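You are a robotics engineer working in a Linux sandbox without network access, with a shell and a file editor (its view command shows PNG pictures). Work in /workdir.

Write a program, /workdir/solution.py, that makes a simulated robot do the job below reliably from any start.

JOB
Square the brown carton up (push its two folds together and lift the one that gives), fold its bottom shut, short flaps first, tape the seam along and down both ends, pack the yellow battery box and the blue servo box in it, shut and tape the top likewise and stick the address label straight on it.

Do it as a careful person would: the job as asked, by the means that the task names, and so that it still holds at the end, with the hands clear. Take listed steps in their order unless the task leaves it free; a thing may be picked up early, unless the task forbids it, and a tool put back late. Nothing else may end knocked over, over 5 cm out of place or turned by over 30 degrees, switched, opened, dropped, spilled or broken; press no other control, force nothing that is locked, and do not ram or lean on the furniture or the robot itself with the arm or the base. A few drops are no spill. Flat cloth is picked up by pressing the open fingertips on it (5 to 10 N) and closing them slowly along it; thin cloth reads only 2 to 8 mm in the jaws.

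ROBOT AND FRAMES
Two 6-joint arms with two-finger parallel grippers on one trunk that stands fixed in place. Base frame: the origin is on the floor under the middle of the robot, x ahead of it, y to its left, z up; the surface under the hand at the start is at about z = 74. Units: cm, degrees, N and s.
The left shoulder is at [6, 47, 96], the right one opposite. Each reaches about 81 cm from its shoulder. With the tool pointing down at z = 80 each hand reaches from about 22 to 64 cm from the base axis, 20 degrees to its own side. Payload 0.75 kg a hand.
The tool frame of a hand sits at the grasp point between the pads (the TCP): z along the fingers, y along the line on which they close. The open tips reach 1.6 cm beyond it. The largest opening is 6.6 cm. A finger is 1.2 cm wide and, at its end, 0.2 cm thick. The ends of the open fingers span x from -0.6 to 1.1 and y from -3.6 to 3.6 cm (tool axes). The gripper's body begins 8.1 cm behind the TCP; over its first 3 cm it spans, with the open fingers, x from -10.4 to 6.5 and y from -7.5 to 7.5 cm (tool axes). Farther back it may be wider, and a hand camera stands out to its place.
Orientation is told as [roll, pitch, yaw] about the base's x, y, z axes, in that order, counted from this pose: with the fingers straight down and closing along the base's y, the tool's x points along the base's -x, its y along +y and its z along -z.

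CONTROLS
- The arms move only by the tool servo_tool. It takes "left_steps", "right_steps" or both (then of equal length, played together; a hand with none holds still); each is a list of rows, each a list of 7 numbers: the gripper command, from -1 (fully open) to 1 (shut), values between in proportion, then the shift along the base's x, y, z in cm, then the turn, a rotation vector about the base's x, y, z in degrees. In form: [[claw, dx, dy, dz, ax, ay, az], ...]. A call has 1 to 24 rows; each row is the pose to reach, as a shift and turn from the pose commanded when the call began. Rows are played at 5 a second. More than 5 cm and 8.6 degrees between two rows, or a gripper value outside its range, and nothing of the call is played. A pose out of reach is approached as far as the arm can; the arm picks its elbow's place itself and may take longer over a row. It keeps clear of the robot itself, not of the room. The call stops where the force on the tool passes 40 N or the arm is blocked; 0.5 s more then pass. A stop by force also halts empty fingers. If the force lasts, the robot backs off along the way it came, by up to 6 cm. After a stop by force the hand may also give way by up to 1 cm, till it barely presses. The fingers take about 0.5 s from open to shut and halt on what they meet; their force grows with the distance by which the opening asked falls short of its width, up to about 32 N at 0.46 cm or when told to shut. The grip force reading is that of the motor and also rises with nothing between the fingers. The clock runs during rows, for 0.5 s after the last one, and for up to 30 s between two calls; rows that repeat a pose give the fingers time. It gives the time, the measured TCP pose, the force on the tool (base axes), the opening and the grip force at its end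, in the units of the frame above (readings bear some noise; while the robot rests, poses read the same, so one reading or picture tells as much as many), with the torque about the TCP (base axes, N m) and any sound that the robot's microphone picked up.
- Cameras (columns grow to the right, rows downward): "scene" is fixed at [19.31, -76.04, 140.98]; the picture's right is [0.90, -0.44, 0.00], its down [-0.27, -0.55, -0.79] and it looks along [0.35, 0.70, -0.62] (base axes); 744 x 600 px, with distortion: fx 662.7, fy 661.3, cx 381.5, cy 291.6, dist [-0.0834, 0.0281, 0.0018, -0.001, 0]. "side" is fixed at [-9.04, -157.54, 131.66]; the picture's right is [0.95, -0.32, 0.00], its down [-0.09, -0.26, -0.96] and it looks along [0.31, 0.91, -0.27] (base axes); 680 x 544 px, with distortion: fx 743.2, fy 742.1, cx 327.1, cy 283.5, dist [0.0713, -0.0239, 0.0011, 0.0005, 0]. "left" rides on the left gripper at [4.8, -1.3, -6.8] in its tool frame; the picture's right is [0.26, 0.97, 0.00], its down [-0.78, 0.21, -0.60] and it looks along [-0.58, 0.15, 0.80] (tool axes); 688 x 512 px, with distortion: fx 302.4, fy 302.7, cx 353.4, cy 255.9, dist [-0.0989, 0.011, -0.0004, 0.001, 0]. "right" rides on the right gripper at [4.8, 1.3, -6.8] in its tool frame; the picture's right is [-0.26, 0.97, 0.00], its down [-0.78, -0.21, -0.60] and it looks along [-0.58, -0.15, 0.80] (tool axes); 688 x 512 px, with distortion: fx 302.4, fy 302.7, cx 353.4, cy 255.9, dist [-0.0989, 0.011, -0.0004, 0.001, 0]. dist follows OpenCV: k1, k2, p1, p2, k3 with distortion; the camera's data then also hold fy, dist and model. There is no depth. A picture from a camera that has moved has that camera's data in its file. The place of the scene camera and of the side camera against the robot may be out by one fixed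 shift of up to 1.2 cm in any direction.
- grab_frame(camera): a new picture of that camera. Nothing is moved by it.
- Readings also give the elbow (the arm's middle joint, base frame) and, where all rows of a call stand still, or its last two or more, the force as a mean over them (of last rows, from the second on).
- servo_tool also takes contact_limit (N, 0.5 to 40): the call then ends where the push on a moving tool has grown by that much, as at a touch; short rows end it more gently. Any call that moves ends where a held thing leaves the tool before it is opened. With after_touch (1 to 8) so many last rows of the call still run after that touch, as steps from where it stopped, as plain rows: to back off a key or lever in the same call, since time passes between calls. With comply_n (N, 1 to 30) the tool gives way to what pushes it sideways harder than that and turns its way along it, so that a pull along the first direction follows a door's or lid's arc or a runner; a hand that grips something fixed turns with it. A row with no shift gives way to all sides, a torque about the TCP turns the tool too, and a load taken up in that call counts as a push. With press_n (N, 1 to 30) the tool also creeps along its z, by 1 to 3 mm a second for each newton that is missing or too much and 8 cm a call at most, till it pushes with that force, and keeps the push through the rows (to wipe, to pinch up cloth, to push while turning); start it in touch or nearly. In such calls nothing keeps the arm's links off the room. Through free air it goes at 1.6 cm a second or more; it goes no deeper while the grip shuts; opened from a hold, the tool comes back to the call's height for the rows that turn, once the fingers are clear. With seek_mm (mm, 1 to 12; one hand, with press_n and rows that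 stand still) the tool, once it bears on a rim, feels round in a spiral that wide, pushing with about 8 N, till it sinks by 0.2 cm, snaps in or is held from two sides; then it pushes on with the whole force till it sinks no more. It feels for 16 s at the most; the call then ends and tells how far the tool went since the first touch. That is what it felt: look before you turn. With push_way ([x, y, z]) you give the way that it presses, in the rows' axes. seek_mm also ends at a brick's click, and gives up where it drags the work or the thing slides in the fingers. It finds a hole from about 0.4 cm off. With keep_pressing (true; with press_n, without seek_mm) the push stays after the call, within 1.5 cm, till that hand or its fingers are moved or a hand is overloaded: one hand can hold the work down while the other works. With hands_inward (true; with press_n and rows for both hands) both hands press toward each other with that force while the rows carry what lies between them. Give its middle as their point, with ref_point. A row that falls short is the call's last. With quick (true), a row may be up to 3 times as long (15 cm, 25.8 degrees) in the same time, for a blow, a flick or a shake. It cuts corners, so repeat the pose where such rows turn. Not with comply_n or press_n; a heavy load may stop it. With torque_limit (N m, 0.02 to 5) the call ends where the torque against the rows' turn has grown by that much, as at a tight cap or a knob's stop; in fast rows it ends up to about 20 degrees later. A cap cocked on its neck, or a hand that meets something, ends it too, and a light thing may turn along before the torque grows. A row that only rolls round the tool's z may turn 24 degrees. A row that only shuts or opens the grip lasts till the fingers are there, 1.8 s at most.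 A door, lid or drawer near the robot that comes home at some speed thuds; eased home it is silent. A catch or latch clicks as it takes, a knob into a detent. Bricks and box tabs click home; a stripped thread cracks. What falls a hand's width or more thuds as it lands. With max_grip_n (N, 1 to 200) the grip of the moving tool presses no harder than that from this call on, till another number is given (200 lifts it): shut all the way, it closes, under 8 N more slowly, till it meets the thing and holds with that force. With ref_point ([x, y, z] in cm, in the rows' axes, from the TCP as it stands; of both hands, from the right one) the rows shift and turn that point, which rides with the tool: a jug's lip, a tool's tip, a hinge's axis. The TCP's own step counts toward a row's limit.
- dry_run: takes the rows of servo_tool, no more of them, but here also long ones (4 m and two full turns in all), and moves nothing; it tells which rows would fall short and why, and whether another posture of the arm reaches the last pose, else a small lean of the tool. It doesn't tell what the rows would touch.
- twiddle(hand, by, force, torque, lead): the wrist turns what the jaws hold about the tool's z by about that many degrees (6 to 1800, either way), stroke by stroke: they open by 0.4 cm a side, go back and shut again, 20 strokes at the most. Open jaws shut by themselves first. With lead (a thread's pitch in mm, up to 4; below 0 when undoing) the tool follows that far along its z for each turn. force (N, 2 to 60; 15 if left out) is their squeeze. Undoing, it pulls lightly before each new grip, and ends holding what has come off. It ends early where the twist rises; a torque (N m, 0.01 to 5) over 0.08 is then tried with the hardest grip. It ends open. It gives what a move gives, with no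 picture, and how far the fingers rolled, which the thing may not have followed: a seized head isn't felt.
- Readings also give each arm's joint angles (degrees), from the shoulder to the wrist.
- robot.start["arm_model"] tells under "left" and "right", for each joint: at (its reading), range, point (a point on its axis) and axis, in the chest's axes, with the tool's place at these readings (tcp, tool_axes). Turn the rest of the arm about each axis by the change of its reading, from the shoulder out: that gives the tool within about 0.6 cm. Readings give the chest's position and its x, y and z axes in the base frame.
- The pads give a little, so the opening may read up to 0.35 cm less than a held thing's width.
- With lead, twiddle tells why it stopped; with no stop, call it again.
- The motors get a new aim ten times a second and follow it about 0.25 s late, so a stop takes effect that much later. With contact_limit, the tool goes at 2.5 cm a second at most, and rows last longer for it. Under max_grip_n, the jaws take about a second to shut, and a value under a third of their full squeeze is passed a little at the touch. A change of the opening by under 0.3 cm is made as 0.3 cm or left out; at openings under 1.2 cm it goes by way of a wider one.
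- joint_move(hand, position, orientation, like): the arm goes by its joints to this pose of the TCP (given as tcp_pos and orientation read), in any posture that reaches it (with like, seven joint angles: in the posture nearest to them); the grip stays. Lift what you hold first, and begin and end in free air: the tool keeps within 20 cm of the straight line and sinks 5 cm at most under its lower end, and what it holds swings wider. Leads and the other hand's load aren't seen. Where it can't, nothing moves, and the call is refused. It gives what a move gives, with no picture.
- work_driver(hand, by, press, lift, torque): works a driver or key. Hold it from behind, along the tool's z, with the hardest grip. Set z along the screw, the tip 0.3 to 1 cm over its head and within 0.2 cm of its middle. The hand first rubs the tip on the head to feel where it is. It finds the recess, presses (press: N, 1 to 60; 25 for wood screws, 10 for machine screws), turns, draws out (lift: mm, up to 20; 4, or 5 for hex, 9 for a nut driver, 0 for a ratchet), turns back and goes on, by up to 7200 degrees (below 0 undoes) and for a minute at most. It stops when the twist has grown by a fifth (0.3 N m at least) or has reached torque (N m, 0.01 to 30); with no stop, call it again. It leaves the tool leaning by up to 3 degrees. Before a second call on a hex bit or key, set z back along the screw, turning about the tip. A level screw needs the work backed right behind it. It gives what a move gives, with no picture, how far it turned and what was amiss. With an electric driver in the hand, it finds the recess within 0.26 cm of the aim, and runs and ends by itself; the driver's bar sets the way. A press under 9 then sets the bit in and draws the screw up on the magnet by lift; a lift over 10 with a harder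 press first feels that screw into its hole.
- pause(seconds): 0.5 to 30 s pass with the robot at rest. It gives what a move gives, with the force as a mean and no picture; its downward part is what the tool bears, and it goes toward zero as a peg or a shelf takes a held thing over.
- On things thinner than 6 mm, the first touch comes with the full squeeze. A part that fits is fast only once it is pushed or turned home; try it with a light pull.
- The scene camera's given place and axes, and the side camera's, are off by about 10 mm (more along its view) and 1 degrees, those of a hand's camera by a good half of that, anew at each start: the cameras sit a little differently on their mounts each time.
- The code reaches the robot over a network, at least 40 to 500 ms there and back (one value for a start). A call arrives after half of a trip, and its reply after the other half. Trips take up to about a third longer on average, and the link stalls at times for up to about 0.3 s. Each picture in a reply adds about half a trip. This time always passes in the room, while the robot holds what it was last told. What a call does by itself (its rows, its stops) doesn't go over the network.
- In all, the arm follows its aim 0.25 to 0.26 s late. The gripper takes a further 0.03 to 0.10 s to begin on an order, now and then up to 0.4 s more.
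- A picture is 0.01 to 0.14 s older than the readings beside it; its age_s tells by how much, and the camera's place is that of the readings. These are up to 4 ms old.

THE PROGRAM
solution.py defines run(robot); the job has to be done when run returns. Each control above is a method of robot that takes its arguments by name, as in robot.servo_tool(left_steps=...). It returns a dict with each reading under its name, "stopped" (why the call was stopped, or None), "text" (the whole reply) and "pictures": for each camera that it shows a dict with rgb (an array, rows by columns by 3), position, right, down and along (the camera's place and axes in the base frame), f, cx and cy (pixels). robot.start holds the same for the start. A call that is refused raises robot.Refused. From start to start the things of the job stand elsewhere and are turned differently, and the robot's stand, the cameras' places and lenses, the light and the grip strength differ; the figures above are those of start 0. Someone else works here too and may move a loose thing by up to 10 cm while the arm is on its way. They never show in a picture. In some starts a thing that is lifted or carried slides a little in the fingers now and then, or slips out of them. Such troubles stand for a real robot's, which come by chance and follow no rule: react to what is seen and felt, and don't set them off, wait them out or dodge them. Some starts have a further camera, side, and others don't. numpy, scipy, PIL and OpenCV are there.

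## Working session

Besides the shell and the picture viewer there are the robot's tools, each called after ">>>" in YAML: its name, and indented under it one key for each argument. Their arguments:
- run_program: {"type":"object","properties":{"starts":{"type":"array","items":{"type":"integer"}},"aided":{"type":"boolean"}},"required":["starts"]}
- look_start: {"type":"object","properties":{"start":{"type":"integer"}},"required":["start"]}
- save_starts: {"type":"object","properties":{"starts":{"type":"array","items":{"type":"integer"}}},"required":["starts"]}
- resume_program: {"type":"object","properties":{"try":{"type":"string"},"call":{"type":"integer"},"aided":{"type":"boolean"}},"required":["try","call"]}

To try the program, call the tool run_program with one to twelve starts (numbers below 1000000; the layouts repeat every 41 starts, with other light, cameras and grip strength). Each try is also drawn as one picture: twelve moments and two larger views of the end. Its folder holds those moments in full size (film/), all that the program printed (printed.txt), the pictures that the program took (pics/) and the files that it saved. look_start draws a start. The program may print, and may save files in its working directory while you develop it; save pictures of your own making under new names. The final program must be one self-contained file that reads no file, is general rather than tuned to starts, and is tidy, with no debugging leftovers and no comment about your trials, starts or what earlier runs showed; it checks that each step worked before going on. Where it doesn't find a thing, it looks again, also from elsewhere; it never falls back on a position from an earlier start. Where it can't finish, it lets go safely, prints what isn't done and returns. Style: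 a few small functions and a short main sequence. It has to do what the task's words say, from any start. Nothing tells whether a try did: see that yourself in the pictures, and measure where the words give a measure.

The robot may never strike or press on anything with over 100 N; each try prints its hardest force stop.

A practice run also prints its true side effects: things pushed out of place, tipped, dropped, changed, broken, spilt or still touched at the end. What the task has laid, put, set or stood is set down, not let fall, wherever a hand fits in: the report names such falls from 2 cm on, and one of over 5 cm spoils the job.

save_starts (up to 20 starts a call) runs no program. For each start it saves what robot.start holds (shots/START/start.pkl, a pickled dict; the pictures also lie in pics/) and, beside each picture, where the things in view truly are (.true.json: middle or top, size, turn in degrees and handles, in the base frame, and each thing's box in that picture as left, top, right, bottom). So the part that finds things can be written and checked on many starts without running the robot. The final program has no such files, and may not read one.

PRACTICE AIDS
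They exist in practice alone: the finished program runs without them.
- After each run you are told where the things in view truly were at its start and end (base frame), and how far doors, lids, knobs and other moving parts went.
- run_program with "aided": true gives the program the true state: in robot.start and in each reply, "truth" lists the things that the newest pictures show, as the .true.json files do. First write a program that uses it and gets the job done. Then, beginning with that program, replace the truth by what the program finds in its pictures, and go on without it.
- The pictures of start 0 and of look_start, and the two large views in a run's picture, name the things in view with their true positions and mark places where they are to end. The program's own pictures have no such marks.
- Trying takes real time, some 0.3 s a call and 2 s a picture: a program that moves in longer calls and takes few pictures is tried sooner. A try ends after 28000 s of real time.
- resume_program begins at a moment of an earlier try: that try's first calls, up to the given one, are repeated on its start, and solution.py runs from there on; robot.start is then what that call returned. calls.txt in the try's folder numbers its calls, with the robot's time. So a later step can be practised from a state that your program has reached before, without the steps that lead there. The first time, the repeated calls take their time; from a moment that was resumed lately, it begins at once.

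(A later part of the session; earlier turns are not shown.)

```bash
cd /workdir; cat src/d_things.py src/e_clear.py
```

```text
# ---------------------------------------------------------------- the things

CARD, FLAP = 0.35, 7.0
LENGTH, WIDTH, HEIGHT = 20.0, 14.0, 9.1         # inside the carton
BOXES = {'yellow': (11.0, 3.5, 3.5), 'blue': (7.0, 4.8, 2.8)}


def tube(corner_angle, upper, lower=None):
    """The carton's faces about its middle, its length along x. Flaps go round from the one at -y, 0 is straight."""
    a = np.radians(corner_angle)
    side = np.column_stack([np.cos(a), np.sin(a), 0 * a])
    corner, faces = -LENGTH / 2 * X - WIDTH / 2 * side, []
    for k, way in enumerate((X + 0 * side, side, -X + 0 * side, -side)):
        length, half = (WIDTH, HEIGHT / 2 - CARD) if k % 2 else (LENGTH, HEIGHT / 2)
        out = np.cross(way, UP)
        faces.append(face(corner + CARD * out - half * UP, length * way, 2 * half * UP))
        for end, flaps in ((UP, upper), (-UP, lower)):
            if flaps is not None:
                c, s = (f(np.radians(flaps))[..., k, None] for f in (np.cos, np.sin))
                faces.append(face(corner + 0.3 * way + half * end + CARD * (c * out + s * end),
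                                  (length - 0.6) * way, FLAP * (c * end - s * out)))
        corner = corner + length * way
    return np.stack(faces, 1)


def lying_carton(x):
    """x: the middle of the long wall on the table, its heading, the corner angle and that of the flap nearest on top."""
    a = x[:, 3, None, None]
    along, up, across = np.moveaxis(tube(x[:, 3], np.zeros(4), x[:, 4:] * [0, 0, 1, 0]), -1, 0)
    return placed(np.stack([along + WIDTH / 2 * cos(a), across, up + WIDTH / 2 * sin(a) + CARD], -1), x)


def flat_carton(x):
    return lying_carton(np.column_stack([x, np.tile((2, 0), (len(x), 1))]))


def ring(middle, radius, height):
    corners = [point(middle, height) + radius * heading(a) for a in range(0, 361, 24)]
    return np.array([face(a, b - a, 0.02 * unit(np.cross(UP, b - a))) for a, b in zip(corners, corners[1:])])


HANDLE, HUB = block((12.4, 2.2, 3.2), (-9.0, -1.7), 1.3), ring((3.3, 0.9), 3.75, 5.5)
GUN = np.concatenate([HANDLE, HUB, ring((3.3, 0.9), 5.3, 5.4)])
LABEL = block((7.6, 11.4, 7.5))[:1]
FEEDER = np.concatenate([LABEL, block((11.8, 10.9, 7.4), (0, 2.95))])


def tint(view, colour):
    """How much each pixel has that colour, from 0 to 1."""
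    r, g, b = np.moveaxis(np.log(cv2.GaussianBlur(view.rgb, (0, 0), 1).astype(np.float32) + 8), -1, 0)
    lead = {'yellow': g - b - 1.6 * np.abs(r - g) - 0.3, 'blue': b - r - 0.4, 'red': r - 2 * g + b - 0.3}[colour]
    return np.clip(lead / 0.15, 0, 1) * (view.rgb.max(2) > 45)


def spots(views, colour, outlines, turns):
    """The two likeliest poses at which these level outlines are filled with that colour."""
    points = grid(Plan.low, Plan.high, TABLE + outlines[0][0, 2], 3)
    plan, scores = mosaic(views, [tint(v, colour) for v in views], points).astype(np.float32), []
    for angle in turns:
        inside = np.zeros((121, 121), np.float32)
        for outline in outlines:
            cv2.fillConvexPoly(inside, np.round(60 + 3 * outline @ turn(UP, angle).T)[:, :2].astype(np.int32), 1)
        around = cv2.dilate(inside, np.ones((9, 9))) - inside
        scores.append(cv2.filter2D(plan, -1, inside / inside.sum() - 0.5 * around / around.sum(),
                                   borderType=cv2.BORDER_CONSTANT))
    scores, out = np.array(scores), []
    while len(out) < 2 and scores.max() > 0.25:
        k, i, j = np.unravel_index(scores.argmax(), scores.shape)
        out.append((*points[i, j, :2], turns[k]))
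        scores[:, np.linalg.norm(points - points[i, j], axis=-1) < 7] = 0
    return out


def best_fit(views, faces, guesses):
    """The pose at which these faces fit best, tried from each guess; None where none fits well."""
    fits = [fit(views, lambda x: placed(faces, x), guess, (0.6, 0.6, 6), 600, 0.8) for guess in guesses]
    print('   fits', *[f'{x} {s:.2f}' for x, s in fits])  #DEV
    pose, score = max(fits, key=lambda f: f[1], default=(None, 0))
    return pose if score > 0.55 else None


def find_box(views, colour, foot=0.0):
    faces = block(BOXES[colour], foot=foot)
    return best_fit(views, faces, spots(views, colour, faces[:1], range(0, 180, 10)))


def find_gun(views):
    return best_fit(views, GUN, spots(views, 'red', [HANDLE[0], HUB[:, 0]], range(-60, 61, 5)))


def find_label(views):
    rough = fit([Plan(views, 7.5)], lambda x: placed(FEEDER[:2], x), (56, 12, -90), (5, 8, 14), 12000)[0]
    return best_fit(views, FEEDER, [rough])


def find_flat_carton(views):
    rough = fit([Plan(views, 1)], flat_carton, (40, -9, -90), (7, 8, 28), 20000)[0]
    pose, score = fit(views, flat_carton, rough, (0.4, 0.4, 1.5), 300)
    print('   carton', rough, pose, score)  #DEV
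    return pose if score > 0.6 else None


# ---------------------------------------------------------------- making room

FINDERS = {'carton': find_flat_carton, 'gun': find_gun, 'label': find_label,
           'yellow': lambda views: find_box(views, 'yellow'), 'blue': lambda views: find_box(views, 'blue')}
SWEEP = {'left': [(38, 20), (48, 12), (36, 4)], 'right': [(42, -12), (52, -25), (38, -35), (46, -50), (38, -65)]}
GUN_GRIP = (-5.2, -1.7, 0.8)        # on the gun's handle, next to the roll


def locate(bot, name, finder=None):
    """Looks for a thing where it was last seen, and else all over the table."""
    finder = finder or FINDERS[name]
    places = [(arm, xy) for arm in bot.arms for xy in SWEEP[arm.side]]
    if bot.places.get(name) is not None:
        xy = bot.places[name][:2]
        places.sort(key=lambda place: np.linalg.norm(place[1] - xy))
        places.insert(0, (bot.L if xy[1] > 6 else bot.R, xy))
    for arm, xy in places:
        make_way(bot, arm)
        pose = finder(look(bot, arm, point(xy, TABLE + 2), 32 if name in ('gun', 'carton') else 27))
        if pose is not None:
            bot.places[name] = pose
            versus(name, pose)  #DEV
            return Frame(pose)
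    raise Trouble(f'the {name} thing is not to be seen')


def confirm(bot, arm, shape, frame):
    """A last look from where the hand is, just before it touches a thing. Gives the thing's frame."""
    pose, score = fit([photo(bot, arm)], shape, frame.pose, (0.5, 0.5, 2), 500, 1)
    print('   confirm', pose - frame.pose, round(score, 2))  #DEV
    if score < 0.5 or np.any(np.abs(pose - frame.pose) > (1.5, 1.5, 8)):
        raise Trouble('a thing is not where it was seen')
    return Frame(pose)


def make_way(bot, arm):
    """The other hand stands aside, and this one is high."""
    other = bot.L if arm is bot.R else bot.R
    if abs(other.p[1]) < 30:
        stand_aside(bot, other)
    if arm.p[2] < 88:
        rise(bot, arm, height=89)


def take_stock(bot):
    views = survey(bot)
    for name, finder in FINDERS.items():
        bot.places[name] = finder(views)
    gauge(bot)  #DEV
    for name in FINDERS:
        if bot.places[name] is None:
            locate(bot, name)
    corners = flat_carton(np.array([bot.places['carton'], opening_place(bot)]))
    row = min(-43, corners[..., 1].min() - 5)
    bot.parking = {'blue': (34, row, 0), 'yellow': (47, row, 0), 'gun': (45, min(row - 15, bot.places['gun'][1]), 0)}


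def grip_gun(bot, roll):
    """The right hand takes the gun by its handle, with its camera turned by that much. Gives where the gun lay."""
    arm, gun = bot.R, locate(bot, 'gun')
    for _ in range(3):
        p, R = gun.at(*GUN_GRIP), turn(UP, gun.pose[2] + roll) @ DOWN
        bot.travel({arm: (p + 11 * UP, R, OPEN)})
        seen = best_fit([photo(bot, arm)], GUN, [gun.pose])
        if seen is not None and np.linalg.norm(seen[:2] - gun.pose[:2]) < 1:
            bot.reach({arm: [(p + 4.5 * UP, R, 4.6)]})
            bot.check(bot.move(arm, p, step=1))
            if not 1.6 < bot.grip(arm, SHUT) < 2.7:
                raise Trouble('the gun is not in the fingers')
            return gun
        gun = locate(bot, 'gun')
    raise Trouble('the gun is not where it was seen')


def let_go(bot, arm, opening, height=89):
    bot.grip(arm, opening)
    bot.check(bot.move(arm, arm.aim - 5 * arm.aim_R[:, 2], step=1.5, free=True))
    rise(bot, arm, height=height)


def slide_gun(bot, goal):
    """Slides the gun over the table to a place. Gives where it lay."""
    was = grip_gun(bot, 0)
    bot.check(bot.move(bot.R, Frame(goal).at(*GUN_GRIP) + 0.3 * UP, turn(UP, goal[2]) @ DOWN, step=1.5))
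    let_go(bot, bot.R, 4.6)
    bot.places['gun'] = np.array(goal, float)
    if np.any(np.abs(locate(bot, 'gun').pose - goal) > (2.5, 2.5, 12)):
        raise Trouble('the gun has not followed')
    return was.pose


def park_gun(bot):
    bot.places.setdefault('home', bot.places['gun'])
    was = slide_gun(bot, bot.parking['gun'])
    if np.linalg.norm(was[:2] - bot.places['home'][:2]) < 12:
        bot.places['home'] = was


def clearance(bot, points, but):
    """How far the points keep from the table and from the things on it, but one."""
    blocks = [(bot.places[c], block(size)) for c, size in BOXES.items() if c != but and c in bot.places]
    gaps = [points[:, 2] - TABLE + 0.5]
    for pose, faces in blocks + [(bot.places['label'], LABEL), (bot.places['label'], FEEDER[1:])]:
        low, high = faces.min((0, 1)), faces.max((0, 1))
        local = Frame(pose).local(points)
        gaps.append(np.maximum(low - local, local - high).max(1))
    return np.min(gaps)


def box_hold(box, colour, foot, pitch, shift=0.0, roll=0.0):
    """The hand's pose on a box that it takes across, tipped along the box by pitch and across it by roll."""
    R = turn(box.u, roll) @ turn(box.v, pitch) @ turn(UP, box.pose[2]) @ DOWN
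    return box.at(shift, 0, foot + BOXES[colour][2] - 1.9), R


def plan_grasp(bot, colour, foot):
    """The hand and its hold that take a box most upright and clear of other things; best the right hand."""
    options = []
    for arm, half, pitch, roll, shift in itertools.product(bot.arms, (0, 180), range(-45, 46, 15), range(-20, 21, 10),
                                                           (0, -1, 1)):
        box, hold = Frame(bot.places[colour] + (0, 0, half)), (pitch, shift * (BOXES[colour][0] / 4 - 0.7))
        p, R = box_hold(box, colour, foot, *hold, roll)
        if min(arm.slack(p - back * R[:, 2], R) for back in (0, 8)) > 4 and arm.joints(p, R)[4] > 12:
            hand = np.concatenate([hand_points(p - back * R[:, 2], R, BOXES[colour][1] + 1.6) for back in (0, 2)])
            cost = abs(pitch) / 12 + abs(roll) / 4 + abs(shift) + 5 * (arm is bot.L) + abs(arm.joints(p, R)[5]) / 200
            options.append((cost + 15 * max(0, 1 - clearance(bot, hand, colour)), arm, box, hold, roll))
    if not options:
        raise Trouble(f'the {colour} box is out of reach')
    print('   grasp', [(round(o[0], 1), o[1].side, o[3], o[4]) for o in sorted(options, key=lambda o: o[0])[:2]])  #DEV
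    return min(options, key=lambda o: o[0])[1:]


def pick_box(bot, colour, foot, plan=plan_grasp):
    """Finds a box and lifts it a little. Gives the hand and its hold."""
    size = BOXES[colour]
    for _ in range(4):
        locate(bot, colour, lambda views: find_box(views, colour, foot))
        arm, box, hold, roll = plan(bot, colour, foot)
        p, R = box_hold(box, colour, foot, *hold, roll)
        make_way(bot, arm)
        bot.travel({arm: (p - 8 * R[:, 2] + (4 + abs(hold[0]) / 15) * UP, R, OPEN)})
        bot.reach({arm: [(p - 7 * R[:, 2],)]})
        seen = best_fit([photo(bot, arm)], block(size, foot=foot), [box.pose])
        if seen is not None and np.all(np.abs(seen - box.pose) < (1, 1, 8)):
            p, R = box_hold(Frame(seen), colour, foot, *hold, roll)
            bot.reach({arm: [(p - 3.5 * R[:, 2], R, size[1] + 1.6)]})
            bot.check(bot.move(arm, p, step=0.8))
            if abs(bot.grip(arm, SHUT, 15) - size[1]) > 0.6:
                raise Trouble(f'the {colour} box is not in the fingers')
            back = -heading(bot.places['label'][2] + 90)
            bot.check(bot.go({arm: [(p + 3 * UP,), (p + 3.5 * UP + 1.5 * back,), (p + 4.5 * UP + 2 * back,)]}, step=1))
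            return arm, hold
    raise Trouble(f'the {colour} box is not where it was seen')


def put_box(bot, arm, colour, hold, places):
    """Carries the box low to the first of the places (pose, foot) that the hand reaches well, and sets it down."""
    start = arm.aim, arm.aim_R, arm.grip
    for pose, foot in places:
        p, R = box_hold(Frame(pose), colour, foot, *hold)
        path = interpolate({arm: start}, {arm: [(point(p, arm.aim[2]), R), (p + 1.2 * UP,)]}, 2, 4)[arm]
        angles = [arm.joints(*stop[:2]) for stop in path]
        if min(arm.slack(*stop[:2]) for stop in path) > 2 and np.abs(np.diff(angles, axis=0)).max() < 25:
            bot.check(bot.play({arm: path}, free=True))
            bot.check(bot.move(arm, p - 0.2 * UP, step=0.5))
            let_go(bot, arm, BOXES[colour][1] + 1.6)
            bot.places[colour] = np.array(pose, float)
            return foot
    bot.move(arm, arm.aim - 4.3 * UP, step=1)
    raise Trouble(f'there is no way to carry the {colour} box')


def handover_places(bot, colour):
    """Free places that both hands reach, wholly on the flat carton or wholly off it."""
    carton, options = Frame(bot.places['carton']), []
    for pose in itertools.product(range(30, 42, 2), range(-8, 9, 2), range(-180, 180, 30)):
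        corners = placed(block(np.add(BOXES[colour], (1, 1, 0))), np.array([pose]))[0, 0]
        on = np.all(np.abs(carton.local(corners)[:, :2] - (7, 0)) < (17, 11.5), axis=1)
        if corners[:, 0].min() > 27 and clearance(bot, np.vstack([corners, corners.mean(0)]) - UP, colour) > 2:
            far = np.hypot(pose[0] - 6, abs(pose[1]) + 47)
            options.append((far + 12 * (on.any() and not on.all()) + abs(wrap(pose[2] - 40, 180)) / 30, pose, on.mean()))
    return [(pose, 1.1 * share) for _, pose, share in sorted(options)]


def park_box(bot, colour):
    """Takes a box out of the way to where the right hand can fetch it, by way of the left hand if need be."""
    foot = 0.0
    for _ in range(3):
        arm, hold = pick_box(bot, colour, foot)
        if arm is bot.R:
            x, y, _ = bot.parking[colour]
            put_box(bot, arm, colour, hold, [((x, y, a), 0.0) for a in (0, 180, 20, 160, -20, -160, 45, 135)])
            return
        foot = put_box(bot, arm, colour, hold, handover_places(bot, colour))
    raise Trouble(f'the right hand does not get at the {colour} box')


def park_boxes(bot):
    for colour in sorted(BOXES, key=lambda c: bot.places[c][0] + bot.places[c][1]):
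        if bot.places[colour][1] > bot.parking[colour][1] + 3:
            park_box(bot, colour)
```

```bash
cd /workdir; cat src/f_square.py; cat l.sh; cat o.py; ls runs | tail -8
```

```text
# ---------------------------------------------------------------- squaring the carton up

MOUTH = HEIGHT / 2 + FLAP       # from the carton's middle to the ends of its long flaps


def feeder_gap(bot, poses):
    """How far the label and its feeder keep from the far side and the left end of the flat carton at each pose."""
    corners = placed(FEEDER[:2], bot.places['label'][None]).reshape(-1, 3)
    return np.array([(Frame(pose).local(corners)[:, :2] * [-1, 1] - (LENGTH / 2, MOUTH)).max(1).min() for pose in poses])


def opening_place(bot):
    """Where both hands work well on the flat carton."""
    for shift in np.arange(0, 1.01, 0.05):
        pose = np.array([38, -8, -60]) + shift * np.array([-2.5, -10, 3])
        if feeder_gap(bot, [pose])[0] > 3:
            break
    return pose


def see_lying(bot, corners):
    """Looks at the lying carton, whose corner angle is near one of these. Gives its frame and its angles."""
    guess = Frame(bot.places['carton'])
    make_way(bot, bot.R)
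    middle = guess.at(7 * cos(max(corners)), 0, 7 * sin(max(corners)))
    views = look(bot, bot.R, middle, 30 + 4 * sin(max(corners)), -UP - (0.6 + max(corners) / 130) * guess.u + 0.2 * guess.v,
                 0.6 * guess.v - UP)
    fits = [fit(views, lying_carton, (*guess.pose, a, flap), (2, 2, 4, 2 + a / 15, 2 - flap / 4), 3000)
            for a in corners for flap in ([0, -30] if a < 5 else [-30])]
    print('   fits', *[f'{x} {s:.2f}' for x, s in fits])  #DEV
    x, score = max(fits, key=lambda f: f[1])
    tr(bot, 'seen')  #DEV
    if score < 0.6:
        return locate(bot, 'carton'), 2, 0
    bot.places['carton'] = x[:3]
    return Frame(x[:3]), x[3], x[4]


def drag_carton(bot, carton, goal):
    """Two fingertips draw the flat carton over the table and turn it, keeping it off the feeder."""
    arm, t = bot.R, np.linspace(0, 1, 13)[:, None]
    paths = [carton.pose + t * (goal - carton.pose) - k * sin(180 * t) * [0.5, 1, 0] for k in range(7)]
    path = max(paths, key=lambda poses: min(feeder_gap(bot, poses[2:]).min(), 1.5))
    stops = [(Frame(pose).at(12, 0, 0.2), turn(UP, pose[2] + 90) @ DOWN) for pose in path]
    p, R = stops[0]
    make_way(bot, arm)
    bot.travel({arm: (p + 12 * UP, R, OPEN)})
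    bot.reach({arm: [(p + 2.5 * UP,)]})
    bot.check(bot.move(arm, p, step=0.7))
    peek(bot, 'pressed')  #DEV
    bot.check(bot.go({arm: stops}, step=1, sweep=3))
    peek(bot, 'dragged')  #DEV
    bot.check(bot.move(arm, arm.aim + 4 * UP, step=1, free=True))
    bot.places['carton'] = goal


def blade(way, dip):
    """Tool axes with the fingers pointing that way and dipped below the level, one finger under the other."""
    return tool(cos(dip) * way - sin(dip) * UP, -UP)


def lift_flap(bot, carton):
    """A right fingertip gets under the upper layer's near flap and bends it up."""
    arm, R = bot.R, blade(carton.v, 46)
    middle = R @ [0, -2, 0]         # from the lower fingertip to between the fingers
    middle = middle + bot.feel(arm, carton.at(12, -MOUTH - 0.9, 0.2) + middle)

    def at_edge(angle, lead):
        edge = carton.at(12, -HEIGHT / 2 - FLAP * cos(angle), 0.85 + FLAP * sin(angle))
        return edge + R @ [0, -lead, 0.6] + middle,

    bot.reach({arm: [(carton.at(12, -MOUTH - 0.6, 0.55) + middle,)]}, step=0.3)
    bot.check(bot.move(arm, *at_edge(0, 0.2), step=0.3))
    peek(bot, 'at edge')  #DEV
    for angles in ([5, 10, 15], [20, 25, 30], [35, 40, 45], [50, 55]):  #DEV
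        bot.check(bot.go({arm: [at_edge(a, 1.1) for a in angles]}, step=0.5))
        peek(bot, f'flap {angles[-1]}')  #DEV
    bot.check(bot.go({arm: [at_edge(a, 0) for a in (45, 30, 15)] + [(carton.at(12, -14, 2.5) + middle,)]}, step=1))
    peek(bot, 'flap off')  #DEV


def lift_fold(bot, carton, R):
    """A left fingertip gets under the left fold, swings it up and lets it down again."""
    arm = bot.L

    def under(angle, radius):
        return carton.at(LENGTH / 2 - radius * cos(angle), -3, radius * sin(angle)) + middle,

    middle = R @ [0, -OPEN / 2 - 0.3, 0]
    bot.check(bot.go({arm: [(arm.aim + 5 * UP,), (under(0, 21.8)[0] + 4 * UP, R, OPEN)]}, free=True))
    middle = middle + bot.feel(arm, *under(0, 21.8))
    bot.reach({arm: [under(0.7, 21.4)]}, step=0.3)
    peek(bot, 'ready')  #DEV
    bot.check(bot.go({arm: [under(0.8, 19.6), under(3, 18.9)]}, step=0.4))
    peek(bot, 'under')  #DEV
    bot.check(bot.go({arm: [under(a, 18.9) for a in range(5, 36, 5)]}, step=0.8))
    peek(bot, 'lifted')  #DEV
    bot.check(bot.go({arm: [under(a, 19) for a in range(30, 0, -5)] + [under(3, 23)]}, step=1.2))
    peek(bot, 'lowered')  #DEV


def prise_open(bot, carton):
    """Lifts the left fold while the lower layer is pinned down, so that the walls keep a little apart."""
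    L, R = bot.arms
    hold, left = carton.at(2, -2, 1.3), blade(heading(carton.pose[2] - 30), 47)
    bot.travel({L: (hold + 12 * UP, left, SHUT), R: (carton.at(12, -12, 12), blade(carton.v, 46), 4)})
    bot.reach({L: [(hold + 1.5 * UP,)]})
    bot.check(bot.move(L, hold - 0.5 * UP, step=0.6))
    bot.bear(L, 15)
    carton = confirm(bot, R, flat_carton, carton)
    lift_flap(bot, carton)
    bot.reach({R: [(carton.at(15, -13.5, 1.4), None, SHUT)]}, step=0.6)
    bot.check(bot.go({R: [(carton.at(15, -9, 1.2),), (carton.at(15, -9, 0.6),)]}, step=0.6))
    bot.bear(R, 16)
    peek(bot, 'pinned')  #DEV
    if R.p[2] > TABLE + 0.95:
        raise Trouble('the upper flap has not come up')
    lift_fold(bot, carton, left)
    bot.check(bot.go({R: [(carton.at(15, -9, 1.3),), (carton.at(15, -14.5, 3),)]}, step=0.8, free=True))
    peek(bot, 'out')  #DEV
    rise(bot, L, R)


def right_fold(carton, angle, u, up):
    """A point near the outer edge of the right fold when the carton's corners have this angle."""
    return carton.at(LENGTH / 2 + WIDTH * cos(angle) + u, -0.5, CARD + WIDTH * sin(angle) + up)


def meet_folds(bot, carton, p, R):
    """The left fingertips come to the left fold, and the right hand to this pose. Gives the left hand's way out."""
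    left = slant(heading(carton.pose[2] - 25), 42)
    stop = carton.at(-LENGTH / 2 - 0.3, -0.5, extent(left, SHUT, -UP) + 0.2)
    bot.travel({bot.L: (stop - 3 * carton.u + 13 * UP, left, SHUT), bot.R: (point(p, max(p[2] + 6, 86)), R, OPEN)})
    bot.reach({bot.L: [(stop - 2 * carton.u + UP,), (stop - 1.2 * carton.u,)], bot.R: [(p + 2 * UP,), (p,)]}, step=1.2)
    bot.check(bot.move(bot.L, stop, step=0.4))
    return {bot.L: [(stop - 5 * carton.u + 2 * UP,), (stop - 12 * carton.u + 15 * UP,)]}


def push_folds(bot, carton, corner):
    """Pushes the folds together and lifts the right one, which gives: on past square, as the walls spring back."""
    def behind(angle, push, press):
        lean = np.interp(angle, (15, 60, 95, 125), (12, 0, -25, -41))
        R, depth = turn(carton.v, lean) @ upright, min(0.9, angle / 10)
        edge = right_fold(carton, angle, CARD + depth * sin(18 - lean) - push, -depth * cos(18 - lean) - press)
        return edge - R @ FINGER[int(R[:, 0] @ carton.u < 0)], R

    def pushing(angles):
        return {bot.R: [behind(a, np.interp(a, (10, 40, 80, 95), (1.6, 1.1, 0.9, 0.5)), np.interp(a, (10, 30), (0, 0.6)))
                        for a in angles if a > corner]}

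    upright = bot.R.easier(carton.at(15, 0, 8), tool(-UP, carton.v))
    away = meet_folds(bot, carton, *behind(corner, -1.5, 0))
    bot.check(bot.go({bot.R: [behind(corner, 1.2, 0)]}, step=0.4))
    peek(bot, 'closed in')  #DEV
    for angles in ([15, 20, 30], [40, 50, 60], [70, 80], [90, 97]):  #DEV
        bot.check(bot.go(pushing(angles), step=0.7))
        peek(bot, f'at {angles[-1]}')  #DEV
    bot.check(bot.go(away))
    peek(bot, 'L away')  #DEV
    for angles in ([105, 115], [125], [130], [135]):  #DEV
        bot.check(bot.go(pushing(angles), step=0.7))
        peek(bot, f'at {angles[-1]}')  #DEV
    bot.check(bot.go({bot.R: [behind(a, 0, np.interp(a, (80, 130), (-2.5, 0))) for a in range(130, 79, -10)]}, step=1))
    peek(bot, 'back')  #DEV
    rise(bot, *bot.arms, height=96)


def bring_carton(bot):
    goal, carton = opening_place(bot), see_lying(bot, [2])[0]
    for _ in range(4):
        if np.all(np.abs(carton.pose - goal) < (2, 2.5, 7)) and feeder_gap(bot, [carton.pose])[0] > 1.5:
            return
        drag_carton(bot, carton, goal)
        carton = see_lying(bot, [2])[0]
    raise Trouble('the flat carton does not follow')


def start_carton(bot):
    prise_open(bot, Frame(bot.places['carton']))


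def squeeze(bot):
    carton, corner, _ = see_lying(bot, [10])
    push_folds(bot, carton, corner)


def squeeze2(bot):
    see_lying(bot, [45, 70, 88])
#!/bin/bash
# l.sh [n] : print the last run's logs
cd /workdir; n=${1:-$(ls runs | sort -V | tail -1 | cut -d_ -f1)}; for d in runs/${n}_*; do echo "### $d"; grep -v -E "${SKIP:-^NOTHING}" $d/log.txt | cut -c1-${CUT:-220} | tail -n ${N:-200}; done
import glob,sys,json
exec(''.join(open(f).read() for f in sorted(glob.glob('/workdir/src/?_*.py')))); print=builtins.print
083_start38
084_start38
085_start38
086_start38
087_start38
088_start38
089_start38
090_start38
```

```bash
cd /workdir; for n in 056 062 065; do echo "#### $n"; sed -n '/^def run(/,$p' runs/${n}_start13/solution.py; done; echo; cat gun.py tp.py e_flip.py; ./l.sh 090
```

```text
#### 056
def run(robot):
    b = Bot(robot); L, R = b.L, b.R
    restore(b, '051_start13/ck_t.pkl'); b.grab('scene'); b.pause()
    c, u, w = body(b); u = -u; w = np.cross(UP, u); print(c, u)      # u far, w left
    def on(s, th, rad, out=0.0, up=0):
        t = np.radians(th); d = -s * w * np.sin(t) + UP * np.cos(t); n = s * w * np.cos(t) + UP * np.sin(t)
        return c + s * 7.17 * w + 4.55 * UP + rad * d + (0.3 + out) * n + up * UP - 4.5 * u
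    T = turn(u, 8); p = on(-1, -10, 5.5) + 4.5 * u; R0 = T @ R.aim_R
    b.move(R, R=R0); b.move(R, p); b.move(R, grip=SHUT); b.pause()
    T = turn(UP, -20); c1 = np.array([37, -11, c[2]]); b.move(R, c1 + T @ (p - c) + 0.3 * UP, T @ R0, step=1, ang=3)
    bear(b, R, 10); tr(b, f'R holds {R.force} {R.width}')
    c, u, w = body(b); u = -u; w = np.cross(UP, u)
    e = np.radians(28); d = turn(UP, 10) @ -w; Rl = tool(d * np.cos(e) - UP * np.sin(e), -np.cross(UP, d))
    Rr = tool(w * np.sin(0.7) - UP * np.cos(0.7), u)
    r = lambda tip: (tip - 1.6 * Rr[:, 2], Rr, OPEN)
    l = lambda tip: (tip - Rl @ [-0.6, 0, 1.6], Rl, SHUT)
    b.travel({L: l(on(1, 0, 4.5, 6, 1))}); st(b, 'L', 'L')
    b.go({L: [l(on(1, 0, 4.5, 2))]}, free=True)
    b.go({L: [l(on(1, t, 3.7)) for t in range(0, 81, 10)]}, step=0.7); tr(b, f'L 80 {L.force}')
    print(bear(b, L, 16), L.aim_p); tr(b, f'L press {L.force} {L.p}')
    b.move(R, grip=-0.3); b.move(R, R.aim_p + 6 * UP); b.move(R, R.aim_p - 6 * w, free=True)
    c, u, w = body(b); u = -u; w = np.cross(UP, u)
    PR = best(R, [r(on(-1, -10, 5, 4, 3)), r(on(-1, -10, 5, 2))] + [r(on(-1, t, 4.7)) for t in range(-10, 81, 15)])
    b.travel({R: PR[0]})
    b.go({R: PR[1:]}, step=0.7); tr(b, f'R folded {R.force}'); print(bear(b, R, 16), R.aim_p); tr(b, f'R down {R.force} {R.p}')
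    snap(b, 'b', ['left'])
    ckpt(b, 'a')
    z = L.p[2]; p = L.aim_p.copy(); p[2] = z + 0.8
    b.move(L, p, step=0.7); tr(b, f'L up {L.p}')
    c, u, w = body(b); u = -u; w = np.cross(UP, u)
    p = l(on(-1, 90, 5.2))[0]; p[2] = z + 0.8
    b.move(L, p, step=0.7); tr(b, f'L slid {L.force} {L.p}')
    print(bear(b, L, 22), L.aim_p); tr(b, f'L press {L.force} {L.p}', [])
    b.move(R, R.aim_p + 8 * UP - 4 * w, free=True); tr(b, 'R off'); snap(b, 'c', ['side', 'left'])
    ckpt(b, 'b')
    b.move(R, R.aim_p + 4 * UP - 8 * Y); b.travel({R: (np.array([40, -44, 95.]), DOWN, OPEN)}); b.grab('right'); b.pause(); gt(b, 'above')
    t = truth(b)['red tape gun']; g0 = np.array(t['centre']); G0 = turn(UP, t['yaw'])
    grip = np.array([-4.8, -1.7, -0.5]); GR = DOWN
    b.move(R, g0 + G0 @ grip + 8 * UP, G0 @ GR, -0.5, free=True)
    b.move(R, g0 + G0 @ grip, step=1); gt(b, 'down')
    b.move(R, grip=SHUT); b.pause(1); gt(b, 'shut')
    b.move(R, R.aim_p + 32 * UP, step=1.5); b.grab('side'); b.pause(); gt(b, 'lifted')
    GR = turn(Y, -32) @ DOWN; grip = np.array([-4.9, -1.7, 0]) + 0.5 * GR[:, 2]
    c, u, w = body(b); u = -u; w = np.cross(UP, u); psi = np.degrees(np.arctan2(u[1], u[0])); top = c + 4.9 * UP
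    def at(al, up, phi=78, side=0):
        G = gun_R(psi, phi); return top + al * u + up * UP + side * w + G @ (grip - ROLLER), G @ GR
    b.go({R: [at(14, 5, side=-15), at(14, 5)]}, step=1.5, ang=4, free=True); b.grab('side'); b.pause(); gt(b, 'hang'); print(top + 14 * u + 5 * UP, at(14, 5)[0] - gun_R(psi, 78) @ grip)
    snap(b, 'd', ['side', 'left', 'scene']); b.pause(); st(b)
    ckpt(b, 'c')
#### 062
def run(robot):
    global GR, GRIP
    b = Bot(robot); L, R = b.L, b.R
    restore(b, '056_start13/ck_b.pkl'); b.pause()
    b.move(R, R.aim_p + 4 * UP - 8 * Y); b.travel({R: (np.array([40, -44, 95.]), DOWN, OPEN)}); b.grab('right'); b.pause(); gt(b, 'above')
    t = truth(b)['red tape gun']; g0 = np.array(t['centre']); G0 = turn(UP, t['yaw'])
    grip = np.array([-5.2, -1.7, -0.5]); p = g0 + G0 @ grip
    Rg = max([turn(UP, d) @ G0 @ DOWN @ FLIP for d in (0, -3, 3, -6, 6)], key=lambda r: min(slack('right', p, r), 2)); print(joints('right', p, Rg))
    b.travel({R: (p + 10 * UP, Rg, -0.5)})
    b.move(R, p, step=1); gt(b, 'down'); snap(b, 'a', ['right'])
    b.move(R, grip=SHUT); b.pause(1); gt(b, 'shut')
    for k in range(4):
        b.move(R, R.aim_p + 7 * UP, step=1.5); gt(b, 'lifted')
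    snap(b, 'b', ['right', 'side']); b.pause(); t = truth(b)['red tape gun']; pivot = t['tilt'] - 5
    GR = turn(Y, -pivot) @ DOWN @ FLIP; GRIP = np.array([-5.2, -1.7, 0]) + 0.5 * GR[:, 2]
    j = Job(b)
    b.travel({R: (*j.at(14, 7, 78, -12), SHUT)}); j.go((14, 7), step=2); gt(b, 'hang'); snap(b, 'c', ['right', 'side'])
    ckpt(b, 'a', pivot=pivot)
#### 065
def run(robot):
    b = Bot(robot); L, R = b.L, b.R
    restore(b, '062_start13/ck_a.pkl'); b.grab('side'); b.pause()
    j = Job(b)
    j.go((14.5, 2), (14.5, -3.5), step=1.5)
    j.go((10, -3.5)); j.go((10, 4), (8, 4)); j.go((7, 1.5)); j.go((1, 0.7, 75))
    z = L.p[2]; p = L.aim_p.copy(); p[2] = z + 2; b.move(L, p, step=0.7)
    p = j.top + 0 * j.u + 5.3 * j.w - L.aim_R @ [-0.6, 0, 1.6]; p[2] = z + 2; b.move(L, p); bear(b, L, 18); tr(b, 'L aside')
    for al in (-3, -6, -9, -10.5, -11.5): j.go((al, 0.3, 72), step=1)
    snap(b, 'a', ['left']); ckpt(b, 'a')
    j.go((-12.5, 2, 72)); j.go((-13.5, 2, 60), (-14, 1.5, 45), (-14.5, 1, 28), step=1); snap(b, 'b', ['left', 'side']); ckpt(b, 'b')
    j.go((-14.5, -1, 28))
    for al in (-13, -12, -11, -10, -9):
        j.go((al, -1, 28))
    snap(b, 'c', ['side', 'left'])
    for up in (-3, -5, -7): j.go((-9, up, 28))
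    snap(b, 'd', ['side']); ckpt(b, 'c')
    j.go((-15, -6.5, 28))
    j.go((-18, 0, 40)); j.go((-18, 6, 60))
    b.move(L, L.aim_p + 9 * UP + 8 * j.w, free=True)
    c = j.top - 4.9 * UP; at_ = c - 10 * j.u + 2 * UP; frm = c - 22 * j.u + 10 * j.w + 8 * UP
    j.go((-5, 8, 78, -20), step=2.5)
    p, Rm = look_pose('left', at_, frm, np.cross(UP, at_ - frm)); b.travel({L: (p + 6 * UP, Rm, OPEN)}); b.move(L, p); snap(b, 'e', ['left', 'side'])

ROLLER = np.array([14.15, -5.05, 0])
def gun_R(psi, phi):
    s = turn(UP, psi) @ X; f = np.radians(phi)
    gx = np.cos(f) * s - np.sin(f) * UP; gy = np.sin(f) * s + np.cos(f) * UP
    return np.column_stack([gx, gy, np.cross(gx, gy)])
def gt(b, tag=''):
    t = truth(b).get('red tape gun'); print(f'[{b.calls}]', tag, b.R.p, b.R.force.round(1), b.R.torque, b.R.width, t and (t['centre'], t['yaw'], t['tilt'], t['foot_top_z']), [(n, v) for n, v in truth(b).items() if 'tape' in n and 'gun' not in n] or '', [l for l in b.last['text'].split('\n') if 'sound' in l or 'hear' in l] or '')
def body(b):
    """centre (at table), u, w (front wall -> back wall, horizontal) of a standing carton"""
    T = truth(b)
    if not all(n in T for n in ('left wall', 'right wall')):
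        for cam in ('scene', 'side', 'right', 'left'):
            b.grab(cam)
        b.pause(); T = truth(b)
    l, r = np.array(T['left wall']['centre']), np.array(T['right wall']['centre'])
    u = unit((r - l) * [1, 1, 0]); c = (l + r) / 2
    return c, u, np.cross(UP, u)
def G(w): return 1 - 2 * w / 6.6
FLIP = np.diag([-1.0, -1.0, 1.0])
def best(a, poses):
    """the poses, or the same with the hand rolled half a turn, whichever is better for the joints"""
    def cost(ps):
        qs = [joints(a.side, p[0], p[1]) for p in ps]
        if any(q is None for q in qs): return 1e9
        return max(abs(q[5]) for q in qs) + max([np.abs(q - r).max() for q, r in zip(qs, qs[1:])] + [0])
    return min([poses, [(p[0], p[1] @ FLIP, *p[2:]) for p in poses]], key=cost)
def hold(b, a, depth, touch=4, way=-UP):
    """touch, then command a known depth further"""
    b.press(a, touch, way, rows=8); p = a.p
    b.move(a, a.aim_p + depth * way, step=0.6, lead=False)
    return p
def bear(b, a, force, way=-UP, most=5):
    """the tool goes on along the way until it pushes with that force"""
    gone = 0
    while gone < most:
        miss = force + a.force @ way
        if miss < 0.5 and gone: break
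        d = float(np.clip(miss / 10, 0.3, 1.0)); gone += d
        if b.move(a, a.aim_p + d * way, step=0.5): break
    return a.p
GR = turn(Y, -38) @ DOWN @ FLIP; GRIP = np.array([-5.2, -1.7, 0]) + 0.5 * GR[:, 2]
def troller(b):
    t = truth(b)['red tape gun']; return np.array(t['centre']) + b.R.R @ GR.T @ ROLLER, t['foot_top_z'][0]
def extra(b):
    return [l for l in b.last['text'].split('\n') if not l.startswith(('left', 'right', 'chest', 'time_s', 'stopped in', 'stops so'))] or ''
class Job:
    def __init__(s, b):
        s.b = b; c, u, w = body(b); s.u = -u; s.w = np.cross(UP, s.u); s.psi = np.degrees(np.arctan2(s.u[1], s.u[0])); s.top = c + 4.9 * UP
    def at(s, al, up, phi=78, side=0):
        G = gun_R(s.psi, phi); return s.top + al * s.u + up * UP + side * s.w + G @ (GRIP - ROLLER), G @ GR
    def rep(s, tag):
        b = s.b; R = b.R; p, z = troller(b); d = p - s.top
        print(f'[{b.calls}] {tag} roller al {d @ s.u:.1f} side {d @ s.w:.1f} up {d[2]:.1f} ({z + 1.2 - s.top[2]:.1f}) F {R.force @ s.u:.1f} {R.force @ s.w:.1f} {R.force[2]:.1f} w {R.width} q {R.q.round()} carton {body(b)[0]}', extra(b))
    def go(s, *p, **k):
        s.b.go({s.b.R: [s.at(*a) for a in p]}, lead=False, **{'step': 0.6, 'ang': 3, **k}); s.rep(p[-1])
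def clamp(m, w, sg, e, roll, half):
    z = -sg * w; x = turn(w, roll) @ UP; R = np.column_stack([x, np.cross(z, x), z])
    R = turn(R[:, 1], -e * np.sign(x[2])) @ R
    return m + sg * w * half - R @ [0, 0, 1.6], R
def run(robot):
    b = Bot(robot); L, R = b.L, b.R
    restore(b, '060_start13/ck_a.pkl'); b.grab('side'); b.pause()
    c, u, w = body(b); u = -u; w = -w
    off = {a: [np.zeros(3), np.eye(3)] for a in (L, R)}
    def both(z, e, roll, half):
        m = np.array([c[0], c[1], z]); return {L: clamp(m, w, 1, e, roll, half), R: clamp(m, w, -1, e, roll, half)}
    def go(*pts, fix=False, **k):
        ps = [both(*p) for p in pts]; b.go({a: [(p[a][0] + off[a][0], off[a][1] @ p[a][1]) for p in ps] for a in (L, R)}, **k)
        err = {a: (a.p + 1.6 * a.R[:, 2] - ps[-1][a][0] - 1.6 * ps[-1][a][1][:, 2], rotvec(a.R @ ps[-1][a][1].T)) for a in (L, R)}
        if fix:
            for a in (L, R):
                d = -err[a][0]; off[a][0] = off[a][0] + 0.8 * (d - w * (d @ w)); off[a][1] = ps[-1][a][1] @ a.R.T @ off[a][1]
        T = truth(b); t = T['brown carton']
        print(b.calls, np.round(pts[-1], 1), *[np.round(v, 1) for a in (L, R) for v in err[a]], 'F', round(L.force @ w), round(R.force @ w), t['centre'], T['back wall']['centre'], t['yaw'], t['tilt'])
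    b.go({a: [(a.aim_p + UP * max(0, 100 - a.aim_p[2]),)] for a in (L, R)})
    b.travel({a: (*p, OPEN) for a, p in both(99, 8, 15, 11).items()})
    go((85.6, 8, 15, 10), free=True); half = 8.0
    while half > 6.3:
        go((85.6, 8, 15, half), step=0.6)
        if (L.force - R.force) @ w / 2 > 13: break
        half -= 0.3
    go((88, 8, 15, half), step=1, fix=True); go((95, 0, 15, half), step=1.5, fix=True); snap(b, 'b', ['side'])
    for r in (-30, -75, -120, -165): go((95, 0, r + 22, half), (95, 0, r, half), fix=True)
    go((84, 10, -165, half), step=1.5, fix=True); snap(b, 'e', ['side'])
    go((80.3, 10, -165, half), step=0.7); snap(b, 'f', ['side']); go((79.8, 20, -165, half + 0.3), step=0.7)
    off = {a: [np.zeros(3), np.eye(3)] for a in (L, R)}
    go((80.5, 25, -165, 10), step=0.7); go((98, 25, -165, 13), free=True); tr(b, 'end'); ckpt(b, 'a')
### runs/090_start38
from /workdir/runs/087_start38/01_ck_standup_T699.9.pk 699.9 0.0
== shorts
   standing [ 36.72 -11.01 -55.2   79.02   1.53   1.49 -15.17  -2.05] 0.87
[330] seen bbf=-12 btf=1 ftf=1 lw=79 C(30.3 -14.0 85.6) -55 t90
[338] near L(-4.8 -0.0 15.8) lag(-0.4 0.0 -1.0) F(17 -3 4) R(9.8 0.1 19.2) lag(0.3 -0.1 0.1) F(-1 -4 -1) bbf=-12 lbf=108 lw=89 C(30.8 -14.9 85.7) -55 t90
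[342] over L(-9.6 1.5 22.5) lag(-0.0 -0.0 -0.0) F(-16 3 -5) R(9.9 0.2 19.2) lag(0.3 -0.2 0.1) F(-1 -3 -0) bbf=-12 lbf=55 lw=89 C(30.9 -14.9 85.7) -54 t90
[344] down L(-9.8 1.7 13.4) lag(-0.2 -0.2 -0.7) F(3 -1 7) R(9.9 0.2 19.2) lag(0.2 -0.2 0.1) F(-0 -3 0) bbf=-12 lbf=121 lw=89 C(30.9 -15.0 85.7) -54 t90
    ![345] stopped in row 3 (left hand): the held thing left the tool; the commanded pose is now the  stopped in row 3 (left hand): the held thing left the tool; the commanded pose is now the measured one
[347] closed 0.81 L(-10.1 1.6 12.5) lag(0.0 0.0 -0.0) F(9 -1 -3) R(9.9 0.2 19.1) lag(0.3 -0.2 0.1) F(0 -5 -2) bbf=-12 lbf=171 lw=89 C(30.9 -15.0 85.7) -54 t90
[349] astride L(-8.3 1.5 14.5) lag(-0.0 -0.0 -1.0) F(-15 3 -2) R(9.9 0.2 19.2) lag(0.3 -0.2 0.1) F(-0 -4 -2) bbf=-12 lbf=106 lw=88 C(30.8 -15.0 85.7) -54 t90
[353] far L(-8.2 1.6 14.6) lag(-0.1 -0.1 -1.0) F(-7 1 1) R(4.5 0.1 15.4) lag(0.7 -0.1 -0.7) F(-3 1 5) bbf=-12 ftf=1 lbf=107 lw=87 rbf=116 C(30.9 -15.0 85.7) -54 t90
[357] over L(-8.1 1.6 14.5) lag(-0.2 -0.1 -1.0) F(-5 1 1) R(9.7 1.5 22.5) lag(-0.0 -0.0 -0.0) F(1 0 1) bbf=-12 ftf=1 lbf=106 lw=87 rbf=59 C(30.9 -15.1 85.6) -54 t90
[359] down L(-8.2 1.6 14.5) lag(-0.1 -0.1 -1.0) F(-4 1 1) R(10.0 1.6 13.2) lag(0.0 -0.1 -0.5) F(-1 1 6) bbf=-12 lbf=107 lw=87 rbf=127 C(30.9 -15.1 85.6) -54 t90
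[361] closed 0.84 L(-8.1 1.6 14.5) lag(-0.2 -0.1 -0.9) F(-3 0 1) R(10.1 1.4 12.7) lag(-0.2 0.1 0.1) F(-0 -1 4) bbf=-12 lbf=108 lw=87 rbf=171 C(30.9 -15.5 85.6) -53 t90
[363] astride L(-8.1 1.6 14.4) lag(-0.2 -0.1 -0.9) F(-4 0 1) R(8.3 1.5 13.6) lag(-0.0 -0.0 -0.1) F(1 1 -4) bbf=-12 lbf=108 lw=87 rbf=118 C(30.9 -15.5 85.6) -53 t90
[366] off bbf=-12 lbf=110 lw=87 rbf=110 C(31.1 -15.8 85.6) -54 t90
CKPT shorts call 367 time 780.8
== shorts2
   standing [ 36.85 -11.67 -53.23  88.11  -0.96 113.11 -15.88 112.83] 0.96
[374] seen bbf=-12 lbf=110 lw=87 rbf=110 C(31.1 -15.8 85.6) -54 t90
CKPT shorts2 call 375 time 802.8
```

```bash
cd /workdir; ls runs/062_start13/*.png runs/065_start13/*.png; cat runs/065_start13/log.txt | cut -c1-200; cat runs/062_start13/log.txt | cut -c1-200; cat mont.py
```

```text
runs/062_start13/a_right.png
runs/062_start13/b_right.png
runs/062_start13/b_side.png
runs/062_start13/c_right.png
runs/062_start13/c_side.png
runs/062_start13/film.png
runs/065_start13/a_left.png
runs/065_start13/b_left.png
runs/065_start13/b_side.png
runs/065_start13/c_left.png
runs/065_start13/c_side.png
runs/065_start13/d_side.png
runs/065_start13/e_left.png
runs/065_start13/e_side.png
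runs/065_start13/film.png
[248] (14.5, -3.5) roller al 14.3 side 0.2 up -4.6 (-4.8) F 2.6 0.6 -0.5 w 2.16 q [ 25.  10.  91.  47.  42. -79.] carton [ 37.55 -12.    85.6 ] 
[249] (10, -3.5) roller al 11.9 side -0.7 up -6.3 (-6.5) F 14.4 7.4 -3.7 w 2.18 q [ 29.   7.  98.  44.  36. -77.] carton [ 37.55 -12.    85.65] 
[250] (8, 4) roller al 8.3 side 0.3 up 1.3 (1.1) F 7.2 7.7 0.9 w 2.16 q [ 32.   3.  88.  33.  46. -59.] carton [ 37.55 -11.95  85.6 ] ['heard: rip, rip']
[251] (7, 1.5) roller al 8.1 side 0.6 up 1.0 (0.7) F 5.2 5.2 9.4 w 2.16 q [ 33.  -0.  94.  35.  41. -62.] carton [ 37.55 -11.95  85.6 ] ['heard: rip']
[252] (1, 0.7, 75) roller al 2.5 side 0.8 up 1.1 (0.6) F 4.8 5.4 10.9 w 2.16 q [ 44.  -8. 104.  22.  31. -50.] carton [ 37.55 -11.95  85.6 ] ['heard: rip, rip']
L aside | bbf 90.7 | bw 92.8 | fbf 90.2 | ftf 0.1 | lbf 94.1 | ltf 8.1 | lw 87.2 | rbf 102.0 | rtf 1.1 | rw 87.2 || brown carton [40.2, -5.2, 85.6] yaw 161.0 tilt 90 z [81.1, 90.2]
[263] (-3, 0.3, 72) roller al -0.4 side 0.7 up 1.0 (0.6) F 4.9 4.1 10.5 w 2.21 q [ 54. -12. 109.   5.  26. -33.] carton [ 37.55 -12.    85.6 ] ['heard: rip']
[264] (-6, 0.3, 72) roller al -4.1 side 0.8 up 1.0 (0.6) F 3.2 5.8 7.3 w 2.26 q [ 60. -13. 111.  -6.  26. -19.] carton [ 37.55 -12.    85.6 ] ['heard: rip']
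[265] (-9, 0.3, 72) roller al -7.1 side 0.8 up 1.0 (0.6) F 1.0 6.5 7.6 w 2.26 q [ 66. -14. 111. -18.  27.  -6.] carton [ 37.55 -12.    85.6 ] ['heard: rip']
[266] (-10.5, 0.3, 72) roller al -8.6 side 0.7 up 1.0 (0.6) F 2.4 5.3 6.9 w 2.26 q [ 69. -14. 112. -22.  28.   0.] carton [ 37.55 -12.    85.6 ] 
[267] (-11.5, 0.3, 72) roller al -9.5 side 0.7 up 1.0 (0.6) F 3.0 5.7 7.8 w 2.26 q [ 72. -14. 112. -26.  29.   4.] carton [ 37.55 -12.    85.6 ] ['heard: rip']
CKPT a call 268
[269] (-12.5, 2, 72) roller al -12.1 side -0.6 up 0.7 (0.3) F 0.9 -5.5 -8.4 w 2.16 q [ 74. -14. 110. -25.  34.   7.] carton [ 37.55 -12.    85.6 ] 
[270] (-14.5, 1, 28) roller al -14.0 side -0.1 up 1.5 (0.9) F 2.1 -2.1 -2.5 w 2.16 q [110.   8. 113. -84.  67.  48.] carton [ 37.55 -12.    85.6 ] 
CKPT b call 272
[273] (-14.5, -1, 28) roller al -14.0 side -0.0 up -0.2 (-0.8) F -0.6 0.5 0.0 w 2.16 q [111.  10. 114. -85.  67.  52.] carton [ 37.55 -12.    85.6 ] 
[274] (-13, -1, 28) roller al -12.3 side -0.2 up -0.9 (-1.5) F -5.5 5.1 -5.3 w 2.16 q [109.  10. 116. -86.  66.  53.] carton [ 37.55 -12.    85.6 ] 
[275] (-12, -1, 28) roller al -11.5 side -0.2 up -1.3 (-1.9) F -7.0 7.3 -6.7 w 2.16 q [108.  10. 117. -87.  65.  53.] carton [ 37.55 -12.    85.6 ] 
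[276] (-11, -1, 28) roller al -11.3 side 0.1 up -1.7 (-2.4) F -10.7 6.7 -5.3 w 2.18 q [107.   9. 119. -88.  63.  55.] carton [ 37.55 -12.    85.6 ] ['heard: rip']
[277] (-10, -1, 28) roller al -10.6 side -0.1 up -2.0 (-3.4) F -10.2 7.9 -6.3 w 2.29 q [105.   8. 120. -89.  62.  55.] carton [ 37.55 -12.    85.6 ] ['heard: rip']
[278] (-9, -1, 28) roller al -9.9 side -0.0 up -2.2 (-4.2) F -10.7 6.3 -6.2 w 2.37 q [104.   7. 121. -90.  61.  56.] carton [ 37.55 -12.    85.6 ] 
[281] (-9, -3, 28) roller al -9.9 side 0.1 up -3.2 (-5.1) F -5.5 1.3 0.2 w 2.37 q [104.   7. 122. -92.  60.  60.] carton [ 37.55 -12.    85.6 ] ['heard: rip']
[282] (-9, -5, 28) roller al -9.8 side 0.2 up -5.3 (-7.2) F -4.6 1.5 0.0 w 2.37 q [104.  10. 124. -95.  61.  65.] carton [ 37.55 -12.    85.6 ] 
[283] (-9, -7, 28) roller al -9.8 side 0.2 up -7.3 (-9.2) F -4.5 1.0 0.2 w 2.37 q [104.  13. 125. -97.  61.  69.] carton [ 37.55 -12.    85.6 ] 
CKPT c call 284
[285] (-15, -6.5, 28) roller al -14.3 side -0.7 up -6.7 (-8.7) F 5.4 -4.8 -2.8 w 2.37 q [111.  17. 118. -89.  67.  63.] carton [ 37.55 -12.    85.6 ] 
[286] (-18, 0, 40) roller al -17.5 side -0.9 up -1.6 (-3.2) F -1.6 -0.6 -9.4 w 2.37 q [110.   6. 110. -76.  63.  48.] carton [ 37.55 -12.    85.6 ] 
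[287] (-18, 6, 60) roller al -17.7 side -0.4 up 3.8 (3.0) F -1.3 -0.2 -8.3 w 2.31 q [ 97.  -7. 101. -51.  54.  28.] carton [ 37.55 -12.    85.6 ] ['heard: snap']
[289] (-5, 8, 78, -20) roller al -5.0 side -20.0 up 6.5 (6.5) F -0.5 2.1 -9.0 w 2.24 q [ 21. -42. 116.  35.  66. -60.] carton [ 37.55 -12.    85.6 ] 
[227] above [ 39.89 -43.93  94.95] [-6.5 -0.4 -1.7] [ 0.08 -0.19 -0.03] 6.6 ([43.0, -47.7, 76.9], -1.0, 0, [74.0, 79.8])  
[ -4.16  20.68 127.78   0.    31.55 170.84]
[230] down [ 37.56 -49.29  76.47] [2.9 0.5 3.3] [-0.03  0.23  0.05] 4.99 ([43.0, -47.7, 76.9], -1.0, 0, [74.0, 79.8])  
[233] shut [ 37.56 -49.32  76.36] [2.1 0.9 8.2] [-0.2  -0.08 -0.09] 2.24 ([43.0, -47.6, 76.9], -1.0, 0, [74.0, 79.8])  
[234] lifted [ 37.74 -49.41  83.26] [-0.6 -0.2 -9.3] [-0.15  0.03  0.02] 2.18 ([43.2, -47.4, 81.9], 3.0, 21, [73.6, 90.1])  
[235] lifted [ 37.76 -49.39  90.21] [ 0.1 -0.1 -9.9] [-0.18  0.09  0.04] 2.16 ([42.9, -47.4, 87.4], 2.0, 37, [75.8, 99.0])  
[236] lifted [ 37.96 -49.45  97.17] [ 0.3  0.1 -9.2] [-0.14  0.12 -0.02] 2.16 ([43.0, -47.5, 94.3], 2.0, 38, [82.5, 106.1])  
[237] lifted [ 38.24 -49.49 104.16] [ 0.6 -0.4 -8.7] [-0.13  0.1   0.05] 2.16 ([43.3, -47.6, 101.2], 2.0, 38, [89.3, 113.1])  
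[243] (14, 7) roller al 13.6 side 0.5 up 5.1 (4.8) F -7.0 -6.9 -8.6 w 2.16 q [ 24.   8.  78.  42.  52. -67.] carton [ 37.55 -12.    85.6 ] 
[243] hang [ 49.91 -15.59 116.52] [-8.9 -4.3 -8.6] [0.02 0.33 0.18] 2.16 ([52.4, -16.5, 110.5], 10.0, 95, [94.1, 126.9])  
CKPT a call 245
import sys,cv2,numpy as np
def mont(files,out,cols=3,w=600,labels=None):
    ims=[]
    for i,f in enumerate(files):
        im=cv2.imread(f) if isinstance(f,str) else f
        h=int(w*0.8)
        s=min(w/im.shape[1],h/im.shape[0])
        im=cv2.resize(im,None,fx=s,fy=s,interpolation=cv2.INTER_AREA)
        c=np.zeros((h,w,3),np.uint8); c[:im.shape[0],:im.shape[1]]=im
        lab=labels[i] if labels else (f[-28:] if isinstance(f,str) else str(i))
        cv2.putText(c,lab,(4,14),0,0.45,(0,0,0),3);cv2.putText(c,lab,(4,14),0,0.45,(0,255,255),1)
        ims.append(c)
    while len(ims)%cols: ims.append(ims[0]*0)
    cv2.imwrite(out,np.vstack([np.hstack(ims[i:i+cols]) for i in range(0,len(ims),cols)]))
if __name__=='__main__':
    mont(sys.argv[4:],sys.argv[1],int(sys.argv[2]),int(sys.argv[3]))
```

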